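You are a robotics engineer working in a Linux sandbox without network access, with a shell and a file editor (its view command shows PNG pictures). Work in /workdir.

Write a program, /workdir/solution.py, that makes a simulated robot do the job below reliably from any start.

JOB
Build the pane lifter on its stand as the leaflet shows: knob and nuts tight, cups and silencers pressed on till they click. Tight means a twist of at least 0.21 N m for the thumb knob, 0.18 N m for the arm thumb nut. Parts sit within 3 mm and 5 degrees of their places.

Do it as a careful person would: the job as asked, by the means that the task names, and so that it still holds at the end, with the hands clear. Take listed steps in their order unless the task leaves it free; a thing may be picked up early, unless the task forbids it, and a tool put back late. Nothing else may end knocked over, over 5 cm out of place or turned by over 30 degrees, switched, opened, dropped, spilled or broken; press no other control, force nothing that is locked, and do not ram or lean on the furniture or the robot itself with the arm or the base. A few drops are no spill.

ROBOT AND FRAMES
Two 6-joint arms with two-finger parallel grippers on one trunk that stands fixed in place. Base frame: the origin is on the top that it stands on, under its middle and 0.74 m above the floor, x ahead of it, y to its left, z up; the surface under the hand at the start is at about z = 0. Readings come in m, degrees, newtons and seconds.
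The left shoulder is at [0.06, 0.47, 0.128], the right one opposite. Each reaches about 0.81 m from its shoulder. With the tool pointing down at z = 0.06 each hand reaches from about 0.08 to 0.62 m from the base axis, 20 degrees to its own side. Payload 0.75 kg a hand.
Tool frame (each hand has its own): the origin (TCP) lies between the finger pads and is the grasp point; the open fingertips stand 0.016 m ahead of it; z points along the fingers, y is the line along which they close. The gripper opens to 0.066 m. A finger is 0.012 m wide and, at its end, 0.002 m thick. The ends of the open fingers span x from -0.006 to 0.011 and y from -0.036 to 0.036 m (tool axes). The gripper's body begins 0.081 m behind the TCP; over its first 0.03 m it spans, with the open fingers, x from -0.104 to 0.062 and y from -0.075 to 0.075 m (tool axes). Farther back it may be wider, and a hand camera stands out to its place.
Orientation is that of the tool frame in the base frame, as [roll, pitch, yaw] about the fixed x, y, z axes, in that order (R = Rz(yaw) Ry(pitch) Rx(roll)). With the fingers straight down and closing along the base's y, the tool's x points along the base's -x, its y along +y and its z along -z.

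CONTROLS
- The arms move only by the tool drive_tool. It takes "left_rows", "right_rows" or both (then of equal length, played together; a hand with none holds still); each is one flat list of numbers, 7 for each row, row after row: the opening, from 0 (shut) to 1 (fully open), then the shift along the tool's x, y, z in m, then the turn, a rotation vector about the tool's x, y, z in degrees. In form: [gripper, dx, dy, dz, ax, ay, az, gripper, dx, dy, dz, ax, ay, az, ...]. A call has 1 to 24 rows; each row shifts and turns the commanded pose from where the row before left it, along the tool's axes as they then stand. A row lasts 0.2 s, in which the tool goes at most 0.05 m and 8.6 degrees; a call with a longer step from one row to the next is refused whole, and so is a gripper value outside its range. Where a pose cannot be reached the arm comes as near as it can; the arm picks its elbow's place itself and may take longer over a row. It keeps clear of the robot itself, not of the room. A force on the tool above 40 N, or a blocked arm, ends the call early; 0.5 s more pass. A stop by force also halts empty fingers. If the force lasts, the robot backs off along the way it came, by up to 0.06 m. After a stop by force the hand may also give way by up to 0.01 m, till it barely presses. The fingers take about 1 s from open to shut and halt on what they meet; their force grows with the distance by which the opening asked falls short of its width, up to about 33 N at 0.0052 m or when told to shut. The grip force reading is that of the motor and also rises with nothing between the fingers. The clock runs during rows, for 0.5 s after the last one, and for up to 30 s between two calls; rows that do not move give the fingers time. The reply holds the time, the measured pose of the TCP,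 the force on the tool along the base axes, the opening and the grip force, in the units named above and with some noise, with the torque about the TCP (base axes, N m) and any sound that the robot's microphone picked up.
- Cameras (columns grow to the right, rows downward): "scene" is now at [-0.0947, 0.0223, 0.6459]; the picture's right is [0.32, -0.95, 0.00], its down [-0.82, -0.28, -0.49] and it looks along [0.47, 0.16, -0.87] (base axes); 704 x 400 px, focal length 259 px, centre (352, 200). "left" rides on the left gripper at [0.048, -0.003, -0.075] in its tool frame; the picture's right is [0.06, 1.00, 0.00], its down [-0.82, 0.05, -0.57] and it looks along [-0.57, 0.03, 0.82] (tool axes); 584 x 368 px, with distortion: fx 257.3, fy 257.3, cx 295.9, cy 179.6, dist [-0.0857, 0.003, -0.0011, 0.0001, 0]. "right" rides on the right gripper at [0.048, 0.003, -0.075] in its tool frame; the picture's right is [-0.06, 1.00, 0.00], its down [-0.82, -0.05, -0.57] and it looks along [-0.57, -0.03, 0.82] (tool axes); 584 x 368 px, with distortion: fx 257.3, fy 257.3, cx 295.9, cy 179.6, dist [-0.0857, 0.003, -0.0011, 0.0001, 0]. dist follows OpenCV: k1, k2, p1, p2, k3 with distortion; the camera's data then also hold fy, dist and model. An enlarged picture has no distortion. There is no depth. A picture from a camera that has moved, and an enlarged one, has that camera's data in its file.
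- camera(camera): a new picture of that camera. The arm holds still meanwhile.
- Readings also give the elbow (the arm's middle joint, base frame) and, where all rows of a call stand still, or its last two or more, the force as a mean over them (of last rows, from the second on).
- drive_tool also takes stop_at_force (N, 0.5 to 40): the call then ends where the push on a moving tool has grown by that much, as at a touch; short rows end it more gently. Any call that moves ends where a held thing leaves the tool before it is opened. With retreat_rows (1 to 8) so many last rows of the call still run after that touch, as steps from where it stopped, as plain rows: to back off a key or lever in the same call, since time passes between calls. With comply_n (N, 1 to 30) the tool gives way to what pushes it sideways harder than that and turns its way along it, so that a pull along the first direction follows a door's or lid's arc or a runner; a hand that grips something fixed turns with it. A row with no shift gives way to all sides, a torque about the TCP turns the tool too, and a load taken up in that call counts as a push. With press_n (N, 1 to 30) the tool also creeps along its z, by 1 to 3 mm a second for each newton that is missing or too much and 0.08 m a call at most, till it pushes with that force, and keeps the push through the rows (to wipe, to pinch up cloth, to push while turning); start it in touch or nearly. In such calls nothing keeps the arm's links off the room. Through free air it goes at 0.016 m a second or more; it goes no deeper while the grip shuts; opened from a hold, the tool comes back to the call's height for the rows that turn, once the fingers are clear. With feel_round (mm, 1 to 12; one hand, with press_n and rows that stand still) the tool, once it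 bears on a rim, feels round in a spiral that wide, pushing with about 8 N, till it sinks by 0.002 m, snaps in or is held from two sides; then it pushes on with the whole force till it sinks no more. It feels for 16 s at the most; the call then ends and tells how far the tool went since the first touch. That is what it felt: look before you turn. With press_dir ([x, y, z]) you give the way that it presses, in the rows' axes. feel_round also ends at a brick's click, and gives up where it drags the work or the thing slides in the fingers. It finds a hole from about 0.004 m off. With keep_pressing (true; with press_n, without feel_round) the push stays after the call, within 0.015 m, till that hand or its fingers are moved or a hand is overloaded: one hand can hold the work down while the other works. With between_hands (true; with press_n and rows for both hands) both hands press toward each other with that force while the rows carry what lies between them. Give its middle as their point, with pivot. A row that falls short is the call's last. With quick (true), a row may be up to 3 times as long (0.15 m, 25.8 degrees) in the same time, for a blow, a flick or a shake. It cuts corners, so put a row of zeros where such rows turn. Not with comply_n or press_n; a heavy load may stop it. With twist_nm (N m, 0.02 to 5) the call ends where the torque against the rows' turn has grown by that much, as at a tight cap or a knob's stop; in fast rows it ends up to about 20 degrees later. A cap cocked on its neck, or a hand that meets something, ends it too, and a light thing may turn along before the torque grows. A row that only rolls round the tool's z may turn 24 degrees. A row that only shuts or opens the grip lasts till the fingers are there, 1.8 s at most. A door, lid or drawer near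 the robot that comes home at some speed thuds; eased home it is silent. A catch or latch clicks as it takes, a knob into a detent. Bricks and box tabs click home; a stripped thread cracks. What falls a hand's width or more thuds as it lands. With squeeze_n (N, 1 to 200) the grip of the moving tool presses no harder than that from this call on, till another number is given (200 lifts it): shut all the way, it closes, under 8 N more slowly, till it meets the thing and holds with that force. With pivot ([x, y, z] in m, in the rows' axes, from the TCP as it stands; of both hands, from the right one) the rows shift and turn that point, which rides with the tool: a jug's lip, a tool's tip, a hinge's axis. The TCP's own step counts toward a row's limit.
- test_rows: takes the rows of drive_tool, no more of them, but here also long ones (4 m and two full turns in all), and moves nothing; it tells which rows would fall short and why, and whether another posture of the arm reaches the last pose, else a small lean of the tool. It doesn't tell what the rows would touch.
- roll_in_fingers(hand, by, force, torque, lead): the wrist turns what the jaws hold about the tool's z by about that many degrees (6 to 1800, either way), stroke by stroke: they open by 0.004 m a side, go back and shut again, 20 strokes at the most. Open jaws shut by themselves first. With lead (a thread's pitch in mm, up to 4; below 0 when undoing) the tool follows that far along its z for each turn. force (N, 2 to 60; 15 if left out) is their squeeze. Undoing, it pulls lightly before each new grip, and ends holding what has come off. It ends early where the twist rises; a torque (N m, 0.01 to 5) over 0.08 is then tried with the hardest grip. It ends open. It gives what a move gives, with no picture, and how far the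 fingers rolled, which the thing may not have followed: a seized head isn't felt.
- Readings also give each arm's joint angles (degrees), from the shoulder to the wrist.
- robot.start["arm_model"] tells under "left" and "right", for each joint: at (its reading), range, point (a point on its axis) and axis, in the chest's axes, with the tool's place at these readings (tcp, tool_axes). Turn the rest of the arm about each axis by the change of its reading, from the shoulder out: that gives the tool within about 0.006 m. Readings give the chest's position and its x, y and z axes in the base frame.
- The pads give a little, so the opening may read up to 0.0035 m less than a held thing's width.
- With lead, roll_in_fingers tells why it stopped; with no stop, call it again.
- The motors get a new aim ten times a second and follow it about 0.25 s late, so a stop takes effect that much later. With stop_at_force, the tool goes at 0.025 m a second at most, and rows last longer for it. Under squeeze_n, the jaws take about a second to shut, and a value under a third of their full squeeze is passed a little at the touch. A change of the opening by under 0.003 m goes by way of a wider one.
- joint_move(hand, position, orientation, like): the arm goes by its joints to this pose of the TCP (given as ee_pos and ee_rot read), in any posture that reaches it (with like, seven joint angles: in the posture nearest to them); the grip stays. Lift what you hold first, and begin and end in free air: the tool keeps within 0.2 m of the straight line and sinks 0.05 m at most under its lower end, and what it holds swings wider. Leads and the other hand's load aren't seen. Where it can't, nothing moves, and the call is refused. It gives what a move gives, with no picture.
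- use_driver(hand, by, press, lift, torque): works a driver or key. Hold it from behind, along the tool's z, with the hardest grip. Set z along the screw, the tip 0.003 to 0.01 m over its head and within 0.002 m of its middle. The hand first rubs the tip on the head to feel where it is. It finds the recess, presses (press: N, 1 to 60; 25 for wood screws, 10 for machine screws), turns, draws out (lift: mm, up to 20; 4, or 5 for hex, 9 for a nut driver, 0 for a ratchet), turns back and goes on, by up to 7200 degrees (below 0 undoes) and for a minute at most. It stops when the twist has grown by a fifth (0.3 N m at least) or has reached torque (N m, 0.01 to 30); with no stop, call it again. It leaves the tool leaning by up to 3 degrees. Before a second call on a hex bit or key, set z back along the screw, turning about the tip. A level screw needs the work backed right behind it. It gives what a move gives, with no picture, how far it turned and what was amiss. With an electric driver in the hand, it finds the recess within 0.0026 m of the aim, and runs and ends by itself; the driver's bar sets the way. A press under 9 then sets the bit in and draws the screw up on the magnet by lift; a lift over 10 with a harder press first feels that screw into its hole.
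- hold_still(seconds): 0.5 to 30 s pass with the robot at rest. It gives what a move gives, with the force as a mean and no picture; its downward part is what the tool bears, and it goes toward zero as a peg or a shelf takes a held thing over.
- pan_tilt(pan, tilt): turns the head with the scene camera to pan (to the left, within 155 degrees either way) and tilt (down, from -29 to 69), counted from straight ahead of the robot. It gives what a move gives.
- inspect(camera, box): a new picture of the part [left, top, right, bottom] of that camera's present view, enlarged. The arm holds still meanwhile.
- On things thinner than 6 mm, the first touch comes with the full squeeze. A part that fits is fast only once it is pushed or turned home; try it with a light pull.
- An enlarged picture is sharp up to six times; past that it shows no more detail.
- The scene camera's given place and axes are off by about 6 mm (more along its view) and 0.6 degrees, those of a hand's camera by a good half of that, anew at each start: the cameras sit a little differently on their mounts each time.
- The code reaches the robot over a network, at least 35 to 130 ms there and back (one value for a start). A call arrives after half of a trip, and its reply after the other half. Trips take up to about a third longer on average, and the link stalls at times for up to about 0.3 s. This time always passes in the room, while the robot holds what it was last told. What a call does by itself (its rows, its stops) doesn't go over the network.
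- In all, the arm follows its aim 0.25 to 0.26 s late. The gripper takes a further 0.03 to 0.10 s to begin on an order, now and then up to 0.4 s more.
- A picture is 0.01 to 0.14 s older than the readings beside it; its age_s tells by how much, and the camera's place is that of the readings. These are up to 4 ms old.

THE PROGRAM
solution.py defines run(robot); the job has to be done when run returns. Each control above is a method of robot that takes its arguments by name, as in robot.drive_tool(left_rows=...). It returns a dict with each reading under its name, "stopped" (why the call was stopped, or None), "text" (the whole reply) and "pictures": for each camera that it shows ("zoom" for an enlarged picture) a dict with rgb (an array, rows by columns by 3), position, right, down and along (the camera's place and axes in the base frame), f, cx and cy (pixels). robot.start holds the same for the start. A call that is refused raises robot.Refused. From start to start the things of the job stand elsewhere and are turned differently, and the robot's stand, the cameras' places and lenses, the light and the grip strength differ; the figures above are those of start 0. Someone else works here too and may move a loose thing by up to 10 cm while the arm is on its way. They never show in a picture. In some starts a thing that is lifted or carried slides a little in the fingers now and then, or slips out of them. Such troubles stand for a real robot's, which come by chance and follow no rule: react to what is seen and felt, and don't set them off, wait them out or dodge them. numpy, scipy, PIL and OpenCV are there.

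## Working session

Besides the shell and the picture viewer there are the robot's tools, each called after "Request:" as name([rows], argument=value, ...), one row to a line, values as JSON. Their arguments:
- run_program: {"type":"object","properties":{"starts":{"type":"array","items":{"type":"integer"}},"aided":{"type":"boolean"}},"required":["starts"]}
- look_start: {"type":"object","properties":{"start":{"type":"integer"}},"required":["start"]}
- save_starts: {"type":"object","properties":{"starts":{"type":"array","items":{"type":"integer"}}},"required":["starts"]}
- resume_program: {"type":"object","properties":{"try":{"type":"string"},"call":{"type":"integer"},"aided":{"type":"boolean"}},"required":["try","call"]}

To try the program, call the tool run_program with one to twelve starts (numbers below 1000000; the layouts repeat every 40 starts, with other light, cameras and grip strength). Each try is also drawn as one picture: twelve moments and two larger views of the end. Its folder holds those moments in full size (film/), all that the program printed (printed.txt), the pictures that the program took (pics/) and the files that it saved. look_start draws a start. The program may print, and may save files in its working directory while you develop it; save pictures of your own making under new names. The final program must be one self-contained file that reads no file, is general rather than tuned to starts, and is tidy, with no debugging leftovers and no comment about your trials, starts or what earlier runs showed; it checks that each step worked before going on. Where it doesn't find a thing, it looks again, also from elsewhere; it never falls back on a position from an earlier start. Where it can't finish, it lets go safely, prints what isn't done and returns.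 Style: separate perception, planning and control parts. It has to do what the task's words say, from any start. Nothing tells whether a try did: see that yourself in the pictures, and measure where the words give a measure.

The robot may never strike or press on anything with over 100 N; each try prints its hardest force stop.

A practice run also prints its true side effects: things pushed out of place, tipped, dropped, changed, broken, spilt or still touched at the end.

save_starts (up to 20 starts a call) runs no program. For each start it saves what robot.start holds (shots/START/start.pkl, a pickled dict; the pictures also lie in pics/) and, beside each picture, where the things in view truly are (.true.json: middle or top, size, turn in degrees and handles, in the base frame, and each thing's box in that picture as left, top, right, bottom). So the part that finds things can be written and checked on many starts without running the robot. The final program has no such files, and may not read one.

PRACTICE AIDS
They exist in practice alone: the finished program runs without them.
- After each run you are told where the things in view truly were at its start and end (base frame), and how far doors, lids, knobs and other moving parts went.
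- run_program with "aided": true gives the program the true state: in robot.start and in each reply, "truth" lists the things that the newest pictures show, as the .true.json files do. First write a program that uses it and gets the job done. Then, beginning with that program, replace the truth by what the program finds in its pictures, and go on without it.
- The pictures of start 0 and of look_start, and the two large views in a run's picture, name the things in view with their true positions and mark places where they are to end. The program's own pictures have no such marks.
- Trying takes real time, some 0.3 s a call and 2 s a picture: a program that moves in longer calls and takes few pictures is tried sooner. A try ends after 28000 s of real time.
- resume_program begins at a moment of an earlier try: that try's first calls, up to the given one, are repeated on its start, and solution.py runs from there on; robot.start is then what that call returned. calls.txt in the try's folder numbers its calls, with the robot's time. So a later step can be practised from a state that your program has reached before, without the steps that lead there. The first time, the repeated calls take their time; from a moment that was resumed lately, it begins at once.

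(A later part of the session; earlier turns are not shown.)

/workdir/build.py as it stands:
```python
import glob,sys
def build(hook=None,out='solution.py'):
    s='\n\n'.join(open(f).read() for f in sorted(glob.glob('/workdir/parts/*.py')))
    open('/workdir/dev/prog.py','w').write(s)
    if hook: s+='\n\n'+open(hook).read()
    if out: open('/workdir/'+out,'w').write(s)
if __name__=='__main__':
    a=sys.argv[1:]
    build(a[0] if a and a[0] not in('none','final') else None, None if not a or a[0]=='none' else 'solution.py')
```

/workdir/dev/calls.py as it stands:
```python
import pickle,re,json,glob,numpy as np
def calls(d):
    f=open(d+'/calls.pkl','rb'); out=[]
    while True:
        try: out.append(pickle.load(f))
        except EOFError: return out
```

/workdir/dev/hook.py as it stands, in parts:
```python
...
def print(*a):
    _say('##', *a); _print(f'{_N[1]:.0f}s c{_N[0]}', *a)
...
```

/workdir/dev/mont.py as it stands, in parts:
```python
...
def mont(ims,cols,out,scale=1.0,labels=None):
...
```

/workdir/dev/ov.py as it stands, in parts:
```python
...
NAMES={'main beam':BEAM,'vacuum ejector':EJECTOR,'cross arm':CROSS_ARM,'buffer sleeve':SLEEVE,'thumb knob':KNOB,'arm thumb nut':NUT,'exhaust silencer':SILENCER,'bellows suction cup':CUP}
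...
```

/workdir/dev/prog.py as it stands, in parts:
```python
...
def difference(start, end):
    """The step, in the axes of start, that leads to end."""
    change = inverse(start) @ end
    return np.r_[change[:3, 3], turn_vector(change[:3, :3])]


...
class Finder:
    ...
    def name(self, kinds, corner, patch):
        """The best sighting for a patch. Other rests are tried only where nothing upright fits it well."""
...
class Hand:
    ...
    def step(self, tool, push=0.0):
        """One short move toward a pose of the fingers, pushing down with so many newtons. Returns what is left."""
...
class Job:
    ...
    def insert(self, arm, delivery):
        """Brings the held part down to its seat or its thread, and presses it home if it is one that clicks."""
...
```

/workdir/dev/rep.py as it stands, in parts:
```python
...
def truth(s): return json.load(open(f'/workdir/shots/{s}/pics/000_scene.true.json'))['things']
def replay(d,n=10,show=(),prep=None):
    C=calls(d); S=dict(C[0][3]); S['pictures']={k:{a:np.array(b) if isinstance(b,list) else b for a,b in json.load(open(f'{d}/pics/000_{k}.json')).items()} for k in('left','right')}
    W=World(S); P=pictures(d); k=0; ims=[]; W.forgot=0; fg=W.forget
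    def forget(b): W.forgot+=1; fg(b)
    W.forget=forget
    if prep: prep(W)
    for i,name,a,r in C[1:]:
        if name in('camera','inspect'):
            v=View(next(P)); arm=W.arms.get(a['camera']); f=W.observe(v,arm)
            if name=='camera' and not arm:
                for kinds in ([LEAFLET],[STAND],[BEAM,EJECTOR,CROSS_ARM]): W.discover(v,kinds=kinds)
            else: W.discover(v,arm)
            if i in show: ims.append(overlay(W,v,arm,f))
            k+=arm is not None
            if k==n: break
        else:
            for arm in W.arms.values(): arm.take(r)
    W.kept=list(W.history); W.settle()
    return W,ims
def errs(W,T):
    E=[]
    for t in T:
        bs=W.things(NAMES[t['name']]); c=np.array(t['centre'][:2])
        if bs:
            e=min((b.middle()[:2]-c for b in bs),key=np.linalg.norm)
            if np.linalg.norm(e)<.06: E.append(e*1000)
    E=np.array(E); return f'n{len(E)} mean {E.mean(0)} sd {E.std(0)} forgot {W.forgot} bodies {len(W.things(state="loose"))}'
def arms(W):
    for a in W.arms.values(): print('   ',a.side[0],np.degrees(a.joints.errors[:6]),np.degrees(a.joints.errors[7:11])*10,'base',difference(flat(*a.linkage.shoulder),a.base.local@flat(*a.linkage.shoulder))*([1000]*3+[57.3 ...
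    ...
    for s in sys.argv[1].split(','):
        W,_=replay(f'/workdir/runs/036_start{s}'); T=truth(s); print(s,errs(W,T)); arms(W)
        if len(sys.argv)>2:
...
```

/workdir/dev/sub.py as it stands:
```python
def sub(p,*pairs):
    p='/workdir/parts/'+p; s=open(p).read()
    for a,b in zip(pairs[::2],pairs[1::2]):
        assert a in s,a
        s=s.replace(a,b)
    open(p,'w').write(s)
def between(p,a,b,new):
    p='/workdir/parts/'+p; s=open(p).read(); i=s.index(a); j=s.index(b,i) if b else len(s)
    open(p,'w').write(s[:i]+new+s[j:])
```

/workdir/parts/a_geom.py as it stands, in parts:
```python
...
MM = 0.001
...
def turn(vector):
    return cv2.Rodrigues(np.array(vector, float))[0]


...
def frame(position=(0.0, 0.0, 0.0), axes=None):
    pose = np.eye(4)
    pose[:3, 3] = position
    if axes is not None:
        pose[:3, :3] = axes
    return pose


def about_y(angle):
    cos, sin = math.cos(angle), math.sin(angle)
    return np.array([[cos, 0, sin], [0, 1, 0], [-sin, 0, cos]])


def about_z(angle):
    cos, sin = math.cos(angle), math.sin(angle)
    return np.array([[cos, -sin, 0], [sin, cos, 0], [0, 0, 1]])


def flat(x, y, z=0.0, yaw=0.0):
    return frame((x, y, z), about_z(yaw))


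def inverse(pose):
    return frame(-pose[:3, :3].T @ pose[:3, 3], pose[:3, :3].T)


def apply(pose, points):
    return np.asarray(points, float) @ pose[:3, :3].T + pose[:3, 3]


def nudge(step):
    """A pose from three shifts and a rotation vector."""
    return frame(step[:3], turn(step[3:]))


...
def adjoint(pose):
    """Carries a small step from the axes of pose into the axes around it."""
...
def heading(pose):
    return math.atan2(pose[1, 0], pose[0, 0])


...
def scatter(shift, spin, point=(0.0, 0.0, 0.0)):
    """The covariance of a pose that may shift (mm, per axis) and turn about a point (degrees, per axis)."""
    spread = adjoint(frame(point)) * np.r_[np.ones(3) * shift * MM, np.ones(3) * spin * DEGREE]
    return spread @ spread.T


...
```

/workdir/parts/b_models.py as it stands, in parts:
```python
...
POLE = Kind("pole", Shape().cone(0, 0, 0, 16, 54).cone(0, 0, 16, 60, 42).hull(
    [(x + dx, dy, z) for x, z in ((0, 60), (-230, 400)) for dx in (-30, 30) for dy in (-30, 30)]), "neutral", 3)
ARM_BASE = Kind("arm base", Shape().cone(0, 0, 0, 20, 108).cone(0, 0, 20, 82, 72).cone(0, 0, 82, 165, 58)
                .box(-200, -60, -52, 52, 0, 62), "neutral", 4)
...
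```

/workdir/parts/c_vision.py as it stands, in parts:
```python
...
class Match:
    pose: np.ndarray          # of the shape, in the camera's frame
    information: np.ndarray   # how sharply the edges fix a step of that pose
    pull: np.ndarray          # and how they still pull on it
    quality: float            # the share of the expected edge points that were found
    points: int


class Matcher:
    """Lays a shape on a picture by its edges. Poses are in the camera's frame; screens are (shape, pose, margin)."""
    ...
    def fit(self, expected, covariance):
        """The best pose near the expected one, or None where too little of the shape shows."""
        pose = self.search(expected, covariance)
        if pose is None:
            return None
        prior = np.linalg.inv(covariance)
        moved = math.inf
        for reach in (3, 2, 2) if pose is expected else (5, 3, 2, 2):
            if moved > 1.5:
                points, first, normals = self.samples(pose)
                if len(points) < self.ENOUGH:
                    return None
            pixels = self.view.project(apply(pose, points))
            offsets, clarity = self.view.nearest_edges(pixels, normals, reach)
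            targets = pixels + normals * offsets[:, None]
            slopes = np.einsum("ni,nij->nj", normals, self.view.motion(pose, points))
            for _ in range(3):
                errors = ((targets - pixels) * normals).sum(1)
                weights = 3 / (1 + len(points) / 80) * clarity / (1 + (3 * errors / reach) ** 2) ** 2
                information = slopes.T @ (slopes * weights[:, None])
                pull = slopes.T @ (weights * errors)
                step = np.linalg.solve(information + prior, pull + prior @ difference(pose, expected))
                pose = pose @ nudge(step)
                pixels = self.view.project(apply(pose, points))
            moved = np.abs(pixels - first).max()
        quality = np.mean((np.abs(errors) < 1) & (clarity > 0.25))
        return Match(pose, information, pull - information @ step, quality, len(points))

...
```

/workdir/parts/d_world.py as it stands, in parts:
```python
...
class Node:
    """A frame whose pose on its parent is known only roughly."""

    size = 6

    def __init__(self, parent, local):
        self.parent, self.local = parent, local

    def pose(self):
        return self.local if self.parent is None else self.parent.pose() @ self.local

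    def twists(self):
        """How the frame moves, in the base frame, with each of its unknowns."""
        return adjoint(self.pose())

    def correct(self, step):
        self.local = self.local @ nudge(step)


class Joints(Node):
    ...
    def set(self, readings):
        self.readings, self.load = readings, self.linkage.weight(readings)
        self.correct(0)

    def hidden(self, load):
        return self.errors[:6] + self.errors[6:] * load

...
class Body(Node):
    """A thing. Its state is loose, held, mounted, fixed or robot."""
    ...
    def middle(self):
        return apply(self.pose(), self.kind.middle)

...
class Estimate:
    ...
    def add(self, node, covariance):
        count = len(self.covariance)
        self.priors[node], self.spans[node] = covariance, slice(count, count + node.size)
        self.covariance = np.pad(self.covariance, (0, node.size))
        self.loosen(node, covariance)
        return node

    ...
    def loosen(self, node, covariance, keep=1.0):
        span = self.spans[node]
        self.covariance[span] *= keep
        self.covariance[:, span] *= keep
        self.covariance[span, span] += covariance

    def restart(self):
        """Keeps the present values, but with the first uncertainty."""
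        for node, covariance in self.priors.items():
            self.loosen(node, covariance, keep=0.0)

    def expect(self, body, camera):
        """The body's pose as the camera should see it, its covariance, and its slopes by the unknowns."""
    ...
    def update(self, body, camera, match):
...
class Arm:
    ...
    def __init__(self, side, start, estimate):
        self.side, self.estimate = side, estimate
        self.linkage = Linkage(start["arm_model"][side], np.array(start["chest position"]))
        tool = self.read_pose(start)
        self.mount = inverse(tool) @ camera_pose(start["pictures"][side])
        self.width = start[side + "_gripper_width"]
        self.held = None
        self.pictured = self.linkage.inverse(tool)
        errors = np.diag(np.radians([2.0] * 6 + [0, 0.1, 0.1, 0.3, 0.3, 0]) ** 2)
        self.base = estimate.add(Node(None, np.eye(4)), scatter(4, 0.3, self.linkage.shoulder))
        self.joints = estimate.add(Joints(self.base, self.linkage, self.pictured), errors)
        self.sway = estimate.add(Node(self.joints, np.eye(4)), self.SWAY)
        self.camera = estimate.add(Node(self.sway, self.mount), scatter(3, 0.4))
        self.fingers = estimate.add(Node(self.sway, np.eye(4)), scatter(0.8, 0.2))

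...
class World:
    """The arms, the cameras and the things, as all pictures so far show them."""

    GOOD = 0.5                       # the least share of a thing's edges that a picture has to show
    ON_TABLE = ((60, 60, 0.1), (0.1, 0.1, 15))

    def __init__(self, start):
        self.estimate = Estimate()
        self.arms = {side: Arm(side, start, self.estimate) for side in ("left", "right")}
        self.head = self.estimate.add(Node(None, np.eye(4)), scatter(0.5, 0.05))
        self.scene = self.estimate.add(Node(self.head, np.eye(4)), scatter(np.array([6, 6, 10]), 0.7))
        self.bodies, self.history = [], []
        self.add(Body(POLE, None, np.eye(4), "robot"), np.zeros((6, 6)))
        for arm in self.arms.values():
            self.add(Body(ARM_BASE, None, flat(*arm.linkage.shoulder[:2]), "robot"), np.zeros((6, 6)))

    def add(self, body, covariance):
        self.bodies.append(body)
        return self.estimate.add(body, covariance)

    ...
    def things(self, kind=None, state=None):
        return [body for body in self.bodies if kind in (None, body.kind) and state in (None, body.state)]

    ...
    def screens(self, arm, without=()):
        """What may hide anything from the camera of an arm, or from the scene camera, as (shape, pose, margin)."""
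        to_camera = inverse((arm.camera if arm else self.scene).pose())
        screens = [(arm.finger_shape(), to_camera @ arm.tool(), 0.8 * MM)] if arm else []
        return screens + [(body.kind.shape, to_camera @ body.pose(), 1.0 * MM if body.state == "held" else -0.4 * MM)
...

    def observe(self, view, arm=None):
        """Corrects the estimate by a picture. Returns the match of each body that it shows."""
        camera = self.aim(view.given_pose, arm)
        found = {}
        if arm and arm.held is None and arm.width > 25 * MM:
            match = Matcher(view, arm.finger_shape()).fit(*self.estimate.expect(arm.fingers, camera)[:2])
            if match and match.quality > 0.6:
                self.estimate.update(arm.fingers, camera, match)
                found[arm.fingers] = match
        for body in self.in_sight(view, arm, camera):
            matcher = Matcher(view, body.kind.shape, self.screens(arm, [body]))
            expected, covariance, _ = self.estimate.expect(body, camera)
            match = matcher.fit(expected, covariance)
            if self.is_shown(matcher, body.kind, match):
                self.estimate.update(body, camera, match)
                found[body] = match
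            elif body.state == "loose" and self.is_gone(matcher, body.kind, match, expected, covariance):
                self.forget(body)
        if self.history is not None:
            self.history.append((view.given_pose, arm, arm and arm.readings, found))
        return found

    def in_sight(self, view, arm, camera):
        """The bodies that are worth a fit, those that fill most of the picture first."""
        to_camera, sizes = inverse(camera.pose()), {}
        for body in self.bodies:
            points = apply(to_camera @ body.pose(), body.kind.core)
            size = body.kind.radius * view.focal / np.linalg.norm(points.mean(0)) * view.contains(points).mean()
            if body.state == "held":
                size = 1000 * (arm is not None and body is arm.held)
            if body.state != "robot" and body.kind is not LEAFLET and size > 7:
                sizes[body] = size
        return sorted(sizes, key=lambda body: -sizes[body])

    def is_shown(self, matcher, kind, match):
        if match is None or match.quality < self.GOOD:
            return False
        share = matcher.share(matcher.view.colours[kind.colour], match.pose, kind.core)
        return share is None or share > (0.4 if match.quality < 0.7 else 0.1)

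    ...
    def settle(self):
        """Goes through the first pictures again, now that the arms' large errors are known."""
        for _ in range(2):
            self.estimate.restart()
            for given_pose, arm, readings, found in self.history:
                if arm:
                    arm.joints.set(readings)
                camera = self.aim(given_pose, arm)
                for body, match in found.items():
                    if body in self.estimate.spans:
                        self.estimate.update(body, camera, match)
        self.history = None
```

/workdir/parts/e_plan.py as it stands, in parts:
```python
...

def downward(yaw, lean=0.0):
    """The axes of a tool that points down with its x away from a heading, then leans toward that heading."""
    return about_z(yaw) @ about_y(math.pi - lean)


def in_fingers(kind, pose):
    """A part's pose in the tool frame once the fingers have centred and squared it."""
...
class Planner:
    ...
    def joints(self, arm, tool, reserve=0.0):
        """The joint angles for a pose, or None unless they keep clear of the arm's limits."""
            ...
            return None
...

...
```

View /tmp/m.png

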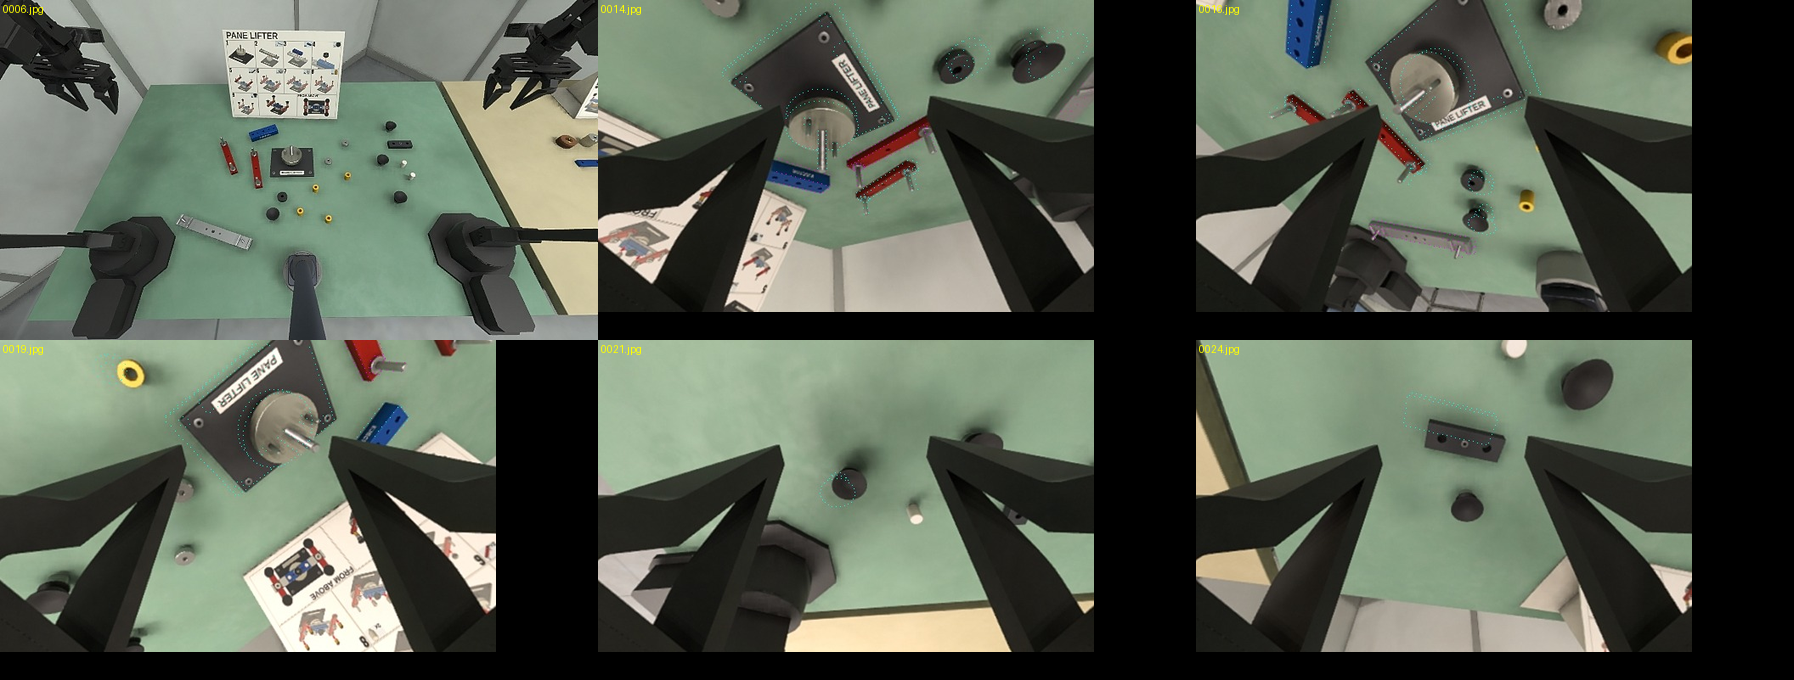

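```bash
cd /workdir; sed -n '140,256p' parts/a_geom.py
```

```text
        """Which rays from the eye pass through this piece."""
        slope = self.normals @ rays.T
        slope[slope == 0] = 1e-12
        crossing = (margin - self.normals @ eye - self.offsets)[:, None] / slope
        return np.where(slope < 0, crossing, 0).max(0) < np.where(slope > 0, crossing, 1).min(0)


def grazes(rays, balls):
    """Which rays from the origin (columns) pass through which balls (rows), each given as x, y, z and radius."""
    dots, lengths = balls[:, :3] @ rays.T, (rays * rays).sum(1)
    along = np.clip(dots / lengths, 0, 1)
    return along * (2 * dots - along * lengths) > (balls ** 2 @ (1, 1, 1, -1))[:, None]


def spread_out(counts):
    """For so many samples on each of several edges: the edge of each sample, and how far along it lies (0 to 1)."""
    counts = counts.astype(int)
    edge = np.repeat(np.arange(len(counts)), counts)
    return edge, (np.arange(len(edge)) - (np.cumsum(counts) - counts)[edge] + 0.5) / counts[edge]


def ball_around(points):
    middle = (points.min(0) + points.max(0)) / 2
    return np.r_[middle, np.linalg.norm(points - middle, axis=1).max() + 1 * MM]


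class Shape:
    """Convex pieces with the edges that a camera can find on them. Sizes are given in mm."""

    def __init__(self):
        self.solids, self.lines, self.rings, self.cones = [], [], [], []

    def line(self, start, end):
        self.lines.append((np.array(start, float) * MM, np.array(end, float) * MM))
        return self

    def outline(self, corners):
        for start, end in zip(corners, corners[1:] + corners[:1]):
            self.line(start, end)
        return self

    def ring(self, x, y, z, radius):
        self.rings.append(np.array([x, y, z, radius]) * MM)
        return self

    def hull(self, corners):
        self.solids.append(Solid(np.array(corners, float) * MM))
        return self

    def box(self, x0, x1, y0, y1, z0, z1, foot=True):
        plan = [(x0, y0), (x1, y0), (x1, y1), (x0, y1)]
        for z in (z0, z1) if foot else (z1,):
            self.outline([(x, y, z) for x, y in plan])
        return self.hull([(x, y, z) for x, y in plan for z in (z0, z1)])

    def cone(self, x, y, z0, z1, r0, r1=None, rims=(True, True), sides=True):
        r1 = r0 if r1 is None else r1
        angles = np.linspace(0, 2 * np.pi, 20, endpoint=False)
        for z, radius, seen in ((z0, r0, rims[0]), (z1, r1, rims[1])):
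            if seen:
                self.ring(x, y, z, radius)
        if sides:
            self.cones.append(np.array([x, y, z0, z1, r0, r1]) * MM)
        return self.hull([(x + r * np.cos(a), y + r * np.sin(a), z) for z, r in ((z0, r0), (z1, r1)) for a in angles])

    @cached_property
    def corners(self):
        return np.vstack([solid.corners for solid in self.solids])

    @cached_property
    def ball(self):
        return ball_around(self.corners)

    @cached_property
    def balls(self):
        return np.array([ball_around(solid.corners) for solid in self.solids])

    def skin(self, spacing):
        return np.vstack([solid.skin(spacing) for solid in self.solids])

    def distance(self, points, far):
        """How far the nearest of the points lies outside the shape, at most `far`."""
        points = points[np.all((points > self.corners.min(0) - far) & (points < self.corners.max(0) + far), axis=1)]
        return min((points @ solid.normals.T + solid.offsets).max(1).min(initial=far) for solid in self.solids)

    def hides(self, eye, points, margin):
        """Which of the points the shape, grown by a margin, hides from the eye."""
        rays, hidden = points - eye, np.zeros(len(points), bool)
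        for solid, near in zip(self.solids, grazes(rays, self.balls - np.append(eye, 0))):
            near &= ~hidden
            if near.any():
                hidden[near] = solid.hides(eye, rays[near], margin)
        return hidden

    def contours(self, eye):
        """The straight edges, and the lines along which the round sides turn away from the eye."""
        lines = list(self.lines)
        for x, y, z0, z1, r0, r1 in self.cones:
            cosine = (r0 + (r1 - r0) * (eye[2] - z0) / (z1 - z0)) / max(math.hypot(eye[0] - x, eye[1] - y), 1e-9)
            for side in (-1, 1) if abs(cosine) < 1 else ():
                angle = math.atan2(eye[1] - y, eye[0] - x) + side * math.acos(cosine)
                lines.append([(x + r * math.cos(angle), y + r * math.sin(angle), z) for z, r in ((z0, r0), (z1, r1))])
        return np.array(lines).reshape(-1, 2, 3)

    def edges(self, eye, pitch):
        """Points on the edges seen from the eye, about pitch radians apart, and the edges' directions."""
        starts, ends = self.contours(eye).transpose(1, 0, 2)
        line, share = spread_out(np.minimum(np.linalg.norm(unit(ends - eye) - unit(starts - eye), axis=1) / pitch, 60))
        rings = np.array(self.rings).reshape(-1, 4)
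        counts = np.minimum(2 * np.pi * rings[:, 3] / np.linalg.norm(rings[:, :3] - eye, axis=1) / pitch, 72)
        ring, turns = spread_out(counts * (counts >= 5))
        cos, sin = np.cos(2 * np.pi * turns), np.sin(2 * np.pi * turns)
        points = np.vstack([starts[line] + share[:, None] * (ends - starts)[line],
                            rings[ring, :3] + rings[ring, 3:] * np.array([cos, sin, 0 * cos]).T])
        tangents = np.vstack([unit(ends - starts)[line], np.array([-sin, cos, 0 * cos]).T])
        shown = ~self.hides(eye, points, -0.03 * MM)
        return points[shown], tangents[shown]
```

```bash
cd /workdir; cat > /tmp/e2.py <<'EOF'
import sys; sys.path.insert(0,'/workdir/dev')
from sub import *
s=open('/workdir/parts/a_geom.py').read()
open('/workdir/parts/a_geom.py','w').write(s.rstrip('\n')+'''


class Group:
    """Several shapes, each with its pose, whose edges are sought together."""

    def __init__(self, members):
        self.members = members

    def edges(self, eye, pitch):
        edges = [(pose, *shape.edges(apply(inverse(pose), eye), pitch)) for shape, pose in self.members]
        return (np.vstack([apply(pose, points) for pose, points, _ in edges]),
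                np.vstack([tangents @ pose[:3, :3].T for pose, _, tangents in edges]))
''')
sub('d_world.py','''    """A frame whose pose on its parent is known only roughly."""''','''    """A frame whose pose on its parent is known only roughly. The unknowns are shifts and turns along the parent's axes."""''',
'''        return adjoint(self.pose())

    def correct(self, step):
        self.local = self.local @ nudge(step)
''','''        return adjoint(self.pose()) @ adjoint(frame(axes=self.local[:3, :3].T))

    def spread(self, covariance):
        """The covariance of the unknowns for one that is given in the frame's own axes."""
        axes = adjoint(frame(axes=self.local[:3, :3]))
        return axes @ covariance @ axes.T

    def correct(self, step):
        self.local = frame(self.local[:3, 3] + step[:3], turn(step[3:]) @ self.local[:3, :3])
''','''    def hidden(self, load):''','''    def spread(self, covariance):
        return covariance

    def hidden(self, load):''',
'self.covariance[span, span] += covariance','self.covariance[span, span] += node.spread(covariance)',
'''        self.add(Body(POLE, None, np.eye(4), "robot"), np.zeros((6, 6)))
        for arm in self.arms.values():
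            self.add(Body(ARM_BASE, None, flat(*arm.linkage.shoulder[:2]), "robot"), np.zeros((6, 6)))
''','''        self.origin = self.add(Body(POLE, None, np.eye(4), "robot"), np.zeros((6, 6)))
        for arm in self.arms.values():
            self.add(Body(ARM_BASE, None, flat(*arm.linkage.shoulder[:2]), "robot"), np.zeros((6, 6)))
        self.anchor()

    def anchor(self):
        """Takes in that, however a hand is turned, its fingers lie within some millimetres of where they are read."""
        information = np.diag([1, 1, 1, 0, 0, 0]) / (7 * MM) ** 2
        for arm in self.arms.values():
            readings, side = arm.readings, np.sign(arm.linkage.shoulder[1])
            for x, y in ((0.2, 0.2), (0.45, 0.35), (0.3, 0.0)):
                pose = frame((x, y * side, 0.05), downward(0))
                arm.joints.set(arm.linkage.inverse(pose))
                self.estimate.update(arm.fingers, self.origin, Match(pose, information))
            arm.joints.set(readings)
''',
'''            self.estimate.restart()
''','''            self.estimate.restart()
            self.anchor()
''',
'''        for body in self.in_sight(view, arm, camera):
''','''        if arm and self.history is not None:
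            self.lock_on(view, arm)
        for body in self.in_sight(view, arm, camera):
''',
'''    def in_sight(self''','''    def lock_on(self, view, arm):
        """Lays all things on a picture at once, for as long as the hand's camera is known only roughly."""
        bodies = self.in_sight(view, arm, arm.camera)
        if len(bodies) < 2:
            return
        group = Group([(body.kind.shape, inverse(bodies[0].pose()) @ body.pose()) for body in bodies])
        matcher = Matcher(view, group, self.screens(arm, bodies))
        match = matcher.fit(*self.estimate.expect(bodies[0], arm.camera)[:2])
        if match and match.quality > 0.3:
            self.estimate.update(bodies[0], arm.camera, Match(match.pose, np.linalg.inv(scatter(3, 1))))

    def in_sight(self''',
'''        if match is None or match.quality < self.GOOD:''','''        if match is None or match.quality < (self.GOOD if self.history is None else self.VERY_GOOD):''',
'''    GOOD = 0.5                       # the least share of a thing's edges that a picture has to show''',
'''    GOOD, VERY_GOOD = 0.5, 0.65      # the least share of a thing's edges that a picture has to show; more at first''')
sub('c_vision.py','''    pull: np.ndarray          # and how they still pull on it
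    quality: float            # the share of the expected edge points that were found
    points: int
''','''    pull: tuple = (0,) * 6    # and how they still pull on it
    quality: float = 1.0      # the share of the expected edge points that were found
''','quality, len(points))','quality)')
sub('e_plan.py','''def downward(yaw, lean=0.0):
    """The axes of a tool that points down with its x away from a heading, then leans toward that heading."""
    return about_z(yaw) @ about_y(math.pi - lean)


''','')
sub('a_geom.py','''def inverse(pose):''','''def downward(yaw, lean=0.0):
    """The axes of a tool that points down with its x away from a heading, then leans toward that heading."""
    return about_z(yaw) @ about_y(math.pi - lean)


def inverse(pose):''')
EOF
python3 /tmp/e2.py; python3 build.py none; cd dev; sed -i 's/^    W.kept=list/    W.q=[[round(float(m.quality),2) for b,m in f.items() if isinstance(b,Body)] for _,a,_,f in W.history if a]; W.kept=list/; s/print(s,errs(W,T)); arms(W)/print(s,errs(W,T),[(len(q),q[:1]) for q in W.q]); arms(W)/' rep.py
export OMP_NUM_THREADS=1; (python3 rep.py 10,3,5,1,4 > /tmp/a.txt &  python3 rep.py 12,2,9,6,7 > /tmp/b.txt; wait); cat /tmp/a.txt /tmp/b.txt
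```

```text
10 n16 mean [-2.8 -2. ] sd [2.  1.3] forgot 0 bodies 17 [(5, [0.74]), (6, [0.9]), (5, [0.95]), (1, [0.86]), (4, [1.0]), (10, [0.95]), (10, [0.85]), (7, [0.94]), (1, [0.88]), (1, [0.72])]
    l [ 0.2 -0.8  0.5  0.2  0.4  2. ] [ 0.8 -0.1 -0.  -1.8] base [-1.7 -5.   0.3 -0.1  0.2  0. ] fing [0.1 0.7 0.5] cam [-1.2 -2.9 -1.1  0.2  0.2 -0.1]
    r [ 0.1  1.  -0.3  1.3 -1.9 -2. ] [-0.6 -0.4  0.5 -2.4] base [-6.3 -5.7  0.5  0.2 -0.2  0. ] fing [-0.6 -0.8  0.7] cam [-0.6  0.7 -1.8  0.   0.3  0.3]
3 n16 mean [-5.2  2. ] sd [0.5 0.5] forgot 0 bodies 17 [(5, [0.92]), (5, [0.94]), (6, [0.95]), (5, [0.91]), (5, [1.0]), (8, [0.94]), (9, [0.86]), (5, [0.95]), (3, [0.76]), (3, [0.88])]
    l [-1.1  0.4 -0.1  3.7 -0.2  1.2] [-0.5 -0.2  0.1 -2.1] base [-7.   0.2  2.4  0.3  0.2 -0. ] fing [-1.2 -1.2  0.7] cam [ 2.1  0.8 -3.6  0.1  0.2  0.2]
    r [ 0.6 -0.3  0.6 -1.6  0.3 -5.3] [ 0.1 -0.1  0.  -1.6] base [-0.2  1.6  0.7 -0.   0.2  0. ] fing [-1.2  1.1  0.4] cam [-3.1  0.9 -5.3 -0.   0.1 -0.1]
5 n16 mean [-0.1 -3.1] sd [0.9 1. ] forgot 0 bodies 17 [(6, [0.89]), (7, [0.82]), (4, [0.89]), (3, [0.71]), (1, [0.74]), (9, [0.89]), (7, [0.83]), (3, [0.95]), (5, [0.65]), (2, [0.75])]
    l [-1.3  1.1 -0.4  4.   0.5  2.8] [-0.5 -0.3 -0.1 -0.1] base [-1.9 -3.3  2.1 -0.3  0.1 -0. ] fing [-1.1  0.2  0.2] cam [-1.4  2.4 -4.8  0.1  0.  -0.1]
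    r [ 0.9  1.4 -0.6 -2.9 -2.6 -1.7] [-0.4 -0.  -0.4  0.5] base [-7.4 -1.9  1.6  0.  -0.4  0. ] fing [ 0.9 -0.5 -0.6] cam [ 3.3  0.7  1.3 -0.2 -0.4 -0.1]
1 n16 mean [-1.  -4.5] sd [1.5 1.7] forgot 0 bodies 17 [(8, [0.94]), (8, [0.89]), (6, [0.95]), (4, [1.0]), (1, [0.77]), (7, [0.91]), (7, [0.79]), (3, [0.87]), (1, [0.85]), (2, [0.67])]
    l [ 1.   0.4 -0.9 -2.3  3.1 -2.2] [-0.8  0.   0.1  1.4] base [ 4.   0.7 -1.9  0.3 -0.1  0. ] fing [-0.2 -0.7  0. ] cam [ 3.1  0.3 -3.1  0.1 -0.1 -0.3]
    r [-0.9 -0.5  0.6  4.5 -1.3  1.5] [ 0.  -1.1  0.8 -5.7] base [ -1.9 -10.6   2.   -0.3  -0.3  -0. ] fing [-0.9  1.1  1.1] cam [-1.6 -2.5  3.  -0.2 -0.3 -0.1]
4 n16 mean [-3.5  0. ] sd [0.6 0.8] forgot 0 bodies 17 [(5, [0.95]), (5, [0.83]), (5, [0.85]), (9, [0.93]), (3, [0.84]), (11, [0.95]), (6, [0.94]), (6, [0.97]), (4, [0.74]), (2, [0.83])]
    l [-1.4  0.5  0.4  4.2 -0.3  0.1] [-0.  -0.1 -0.4 -1.7] base [-0.9 -1.8  4.1 -0.   0.1 -0. ] fing [-0.6  1.5  0.4] cam [ 1.6 -1.2 -5.9 -0.3 -0.  -0.3]
    r [ 0.5 -0.   0.5 -1.8 -0.1  2.8] [ 0.   0.  -0.1 -3.6] base [-1.5  2.  -0.  -0.  -0.2  0. ] fing [ 0.1 -1.1  0.1] cam [ 2.7  2.7  5.4 -0.1 -0.1 -0.1]
12 n15 mean [-13.7  -1.8] sd [19.   4.2] forgot 13 bodies 17 [(4, [0.65]), (5, [0.81]), (4, [1.0]), (2, [0.93]), (2, [0.66]), (8, [0.99]), (9, [0.88]), (2, [1.0]), (1, [0.92]), (0, [])]
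    l [-1.2  0.2 -0.4  5.   1.7  4.1] [-0.1 -0.2  1.  -0.1] base [-4.2 -6.4  0.1  0.3 -0.  -0. ] fing [-0.5  1.6  0.3] cam [ 0.5 -3.6 -2.5  0.4  0.4  0.3]
    r [-1.   0.  -1.3  3.3  2.  -2.5] [-1.   0.6 -0.3  9.4] base [ 0.6 -2.9 -4.5  0.1  0.5 -0. ] fing [ 0.5  0.4 -0.5] cam [-0.8  4.  -0.6  0.1 -0.3 -0.2]
2 n16 mean [-1.5 -0.9] sd [0.8 0.8] forgot 0 bodies 17 [(8, [0.94]), (7, [0.97]), (6, [0.96]), (3, [0.83]), (3, [0.72]), (10, [0.94]), (4, [0.89]), (7, [0.94]), (4, [0.86]), (3, [0.9])]
    l [ 0.1  0.4  0.4  0.2  0.2 -0.1] [-1.1  0.1  0.3  0.4] base [ 1.4 -1.9  1.3  0.4 -0.   0. ] fing [ 0.   0.4 -0.3] cam [ 1.  -0.   1.5 -0.2 -0.  -0.3]
    r [-0.3 -0.4  0.4  1.5 -1.1  1.6] [-0.3 -0.2  0.  -0.4] base [-2.7 -2.6  3.4 -0.4  0.5 -0. ] fing [-1.1 -0.9  1. ] cam [ 2.5 -1.6 -4.9 -0.3 -0.1 -0.1]
9 n16 mean [-0.9  1.4] sd [2.2 0.8] forgot 0 bodies 17 [(6, [0.88]), (7, [0.94]), (7, [0.97]), (5, [0.96]), (5, [0.71]), (9, [0.93]), (6, [0.76]), (7, [0.94]), (3, [0.84]), (2, [0.73])]
    l [-0.9  0.7 -0.   4.1 -2.  -0.7] [-0.2 -0.2  0.8 -0.2] base [-8.6 -2.9  2.4  0.3 -0.2 -0. ] fing [ 0.  -0.5  0.1] cam [-4.4  2.1 -6.8 -0.5 -0.1 -0.1]
    r [ 0.7  1.1  0.1 -1.1 -2.4 -0.7] [-0.3 -0.7 -0.2 -0.2] base [-7.7 -1.7  4.9 -0.1 -0.2  0. ] fing [-2.6  0.7  1.1] cam [-0.5 -3.1  3.3  0.1 -0.3 -0.1]
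6 n16 mean [-0.4  1.3] sd [1.4 1. ] forgot 0 bodies 17 [(10, [0.95]), (8, [0.89]), (6, [0.95]), (3, [0.86]), (3, [0.71]), (7, [0.91]), (10, [0.9]), (6, [0.96]), (2, [0.93]), (4, [0.93])]
    l [ 1.3 -0.5  0.6 -5.2 -1.7 -1.7] [ 0.4 -0.3  0.8  1. ] base [-1.4  6.5  1.5 -0.3  0.2  0. ] fing [-1.4  1.1  0.2] cam [-2.6  0.8  2.7 -0.2 -0.  -0.2]
    r [-0.3  1.1 -0.1 -0.8  0.7  2.1] [-0.3 -0.  -0.2 -1.7] base [-0.4  2.8  7.   0.2  0.3 -0. ] fing [ 0.1 -0.8  0.5] cam [-0.7  0.6 -2.8  0.  -0.1  0.1]
7 n16 mean [0.6 3.1] sd [1.2 1.1] forgot 0 bodies 17 [(6, [0.96]), (7, [0.95]), (7, [0.96]), (3, [0.91]), (7, [0.68]), (8, [0.89]), (10, [0.86]), (6, [0.94]), (0, []), (1, [0.82])]
    l [ 0.2 -0.4  0.4 -1.5 -2.4 -2.3] [ 0.3 -0.1 -0.2 -1.3] base [-3.8  5.8  1.8 -0.1  0.3  0. ] fing [-1.4  0.7  0. ] cam [ 1.2  0.1  0.3 -0.  -0.1 -0.1]
    r [-0.9  0.3  0.2  2.2  1.4  1.2] [-0.1 -1.  -0.  -4.6] base [ 4.1  1.3  3.5  0.2  0.2 -0. ] fing [ 0.3 -0.3  2.2] cam [-1.7 -2.1 -9.4  0.  -0.3 -0.1]
```

```bash
cd /workdir; sed -i 's/np.radians(\[2.0\] \* 6 + \[0, 0.1, 0.1, 0.3, 0.3, 0\])/np.radians([1.2, 1.2, 1, 3.3, 2.2, 2.8, 0, 0.1, 0.1, 0.15, 0.3, 0])/' parts/d_world.py; python3 build.py none; cd dev; OMP_NUM_THREADS=1 python3 - <<'EOF'
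from rep import *
T=truth(12)
def prep(W):
    ob=W.observe
    def observe(v,arm=None):
        if arm and not hasattr(W,'said'):
            W.said=1; print('scene',errs(W,T), difference(np.eye(4),W.scene.local)*([1000]*3+[57.3]*3))
            for t in T:
                c=np.array(t['centre'][:2]); print(t['name'][-6:],c*1000,min((b.middle()[:2]-c for b in W.things(NAMES[t['name']])),key=np.linalg.norm)*1000,end='; ')
        f=ob(v,arm)
        if not arm: print([(b.kind.name[-3:],round(float(m.quality),2)) for b,m in f.items()], difference(np.eye(4),W.scene.local)*([1000]*3+[57.3]*3))
        return f
    W.observe=observe
W,ims=replay('/workdir/runs/036_start12',show=(6,8,11,14,16,24),prep=prep); print(errs(W,T))
mont(ims,3,'/tmp/m.png',0.85)
EOF
```

```text
[] [0. 0. 0. 0. 0. 0.]
[('arm', 0.84), ('arm', 0.76), ('and', 0.85)] [  0.1   1.6 -21.2  -1.   -0.1   0. ]
[('and', 0.84), ('arm', 0.88), ('arm', 0.84), ('tor', 0.68), ('nob', 0.98)] [  0.    4.6 -30.2  -1.2   0.   -0.1]
[('and', 0.88), ('cup', 0.94), ('cup', 0.92), ('eve', 0.97), ('eve', 0.97), ('nut', 0.93), ('nut', 0.88)] [ -0.1   5.2 -33.4  -1.4   0.1  -0.2]
[('eam', 0.81), ('arm', 0.87), ('arm', 0.84), ('and', 1.0), ('nob', 0.96)] [  0.1   6.7 -34.3  -1.3  -0.1  -0.3]
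[('eam', 0.93), ('and', 0.99), ('arm', 0.91), ('arm', 0.91), ('cup', 0.98), ('nob', 0.96), ('cup', 0.87), ('eve', 0.97), ('eve', 1.0), ('nut', 0.92)] [  0.2   7.6 -35.2  -1.3  -0.1  -0.4]
[('cer', 0.97), ('cer', 0.97), ('cup', 0.92), ('eve', 1.0), ('eve', 0.97), ('eve', 1.0), ('nut', 0.95), ('and', 1.0)] [  0.2   7.7 -35.3  -1.3  -0.1  -0.4]
scene n16 mean [-38.5  -4.1] sd [14.   4.1] forgot 0 bodies 17 [  0.3   7.8 -35.1  -1.3  -0.1  -0.4]
n beam [113. 258.] [-45.   -8.5]; jector [490. 139.] [-51.1  -4.4]; ss arm [330. 152.] [-44.4  -4.1]; sleeve [170.   4.] [-40.9  -7.5]; sleeve [145. -80.] [-38.4  -7.8]; ss arm [382. 256.] [-48.   -4.8]; sleeve [ 294. -155.] [-39.3  -5.4]; sleeve [249. -47.] [-40.4  -5.7]; b knob [221.  59.] [-42.7  -5.7]; mb nut [357. -97.] [-42.   -3.8]; lencer [ 287. -364.] [13.8  9.5]; on cup [ 350. -280.] [-37.5  -3.9]; on cup [158.  84.] [-41.8  -6.7]; mb nut [ 437. -165.] [-43.   -2.5]; lencer [ 336. -350.] [-35.2  -4.5]; on cup [ 505. -342.] [-40.    0.2]; n12 mean [-10.3   0.2] sd [14.2  1.7] forgot 15 bodies 15
```

View /tmp/m.png

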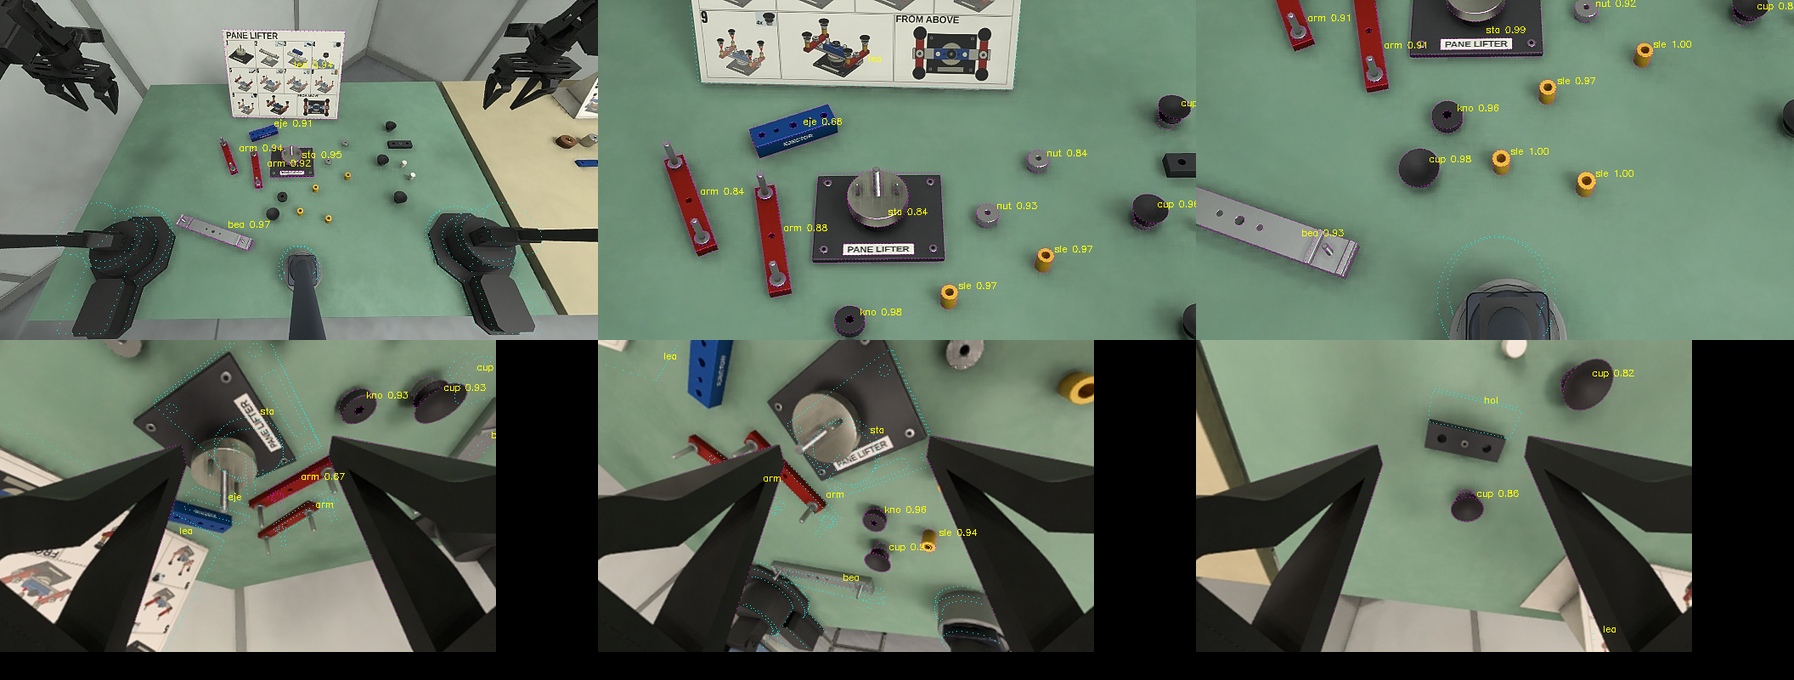

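```bash
cd /workdir; ls; wc -l parts/*.py; ls runs | tail -30; cat build.py
```

```text
build.py
dev
parts
pics
runs
shots
solution.py
src
start0
   273 parts/a_geom.py
   232 parts/b_models.py
   358 parts/c_vision.py
   368 parts/d_world.py
   438 parts/e_plan.py
   154 parts/f_control.py
   495 parts/g_job.py
  2318 total
027_start1
028_start1
029_start1
030_start1
031_start1
032_start0
032_start11
032_start15
032_start18
032_start6
032_start8
033_start0
033_start11
033_start18
033_start8
034_start0
034_start11
034_start18
035_start0
035_start11
036_start1
036_start10
036_start12
036_start2
036_start3
036_start4
036_start5
036_start6
036_start7
036_start9
import glob,sys
def build(hook=None,out='solution.py'):
    s='\n\n'.join(open(f).read() for f in sorted(glob.glob('/workdir/parts/*.py')))
    open('/workdir/dev/prog.py','w').write(s)
    if hook: s+='\n\n'+open(hook).read()
    if out: open('/workdir/'+out,'w').write(s)
if __name__=='__main__':
    a=sys.argv[1:]
    build(a[0] if a and a[0] not in('none','final') else None, None if not a or a[0]=='none' else 'solution.py')
```

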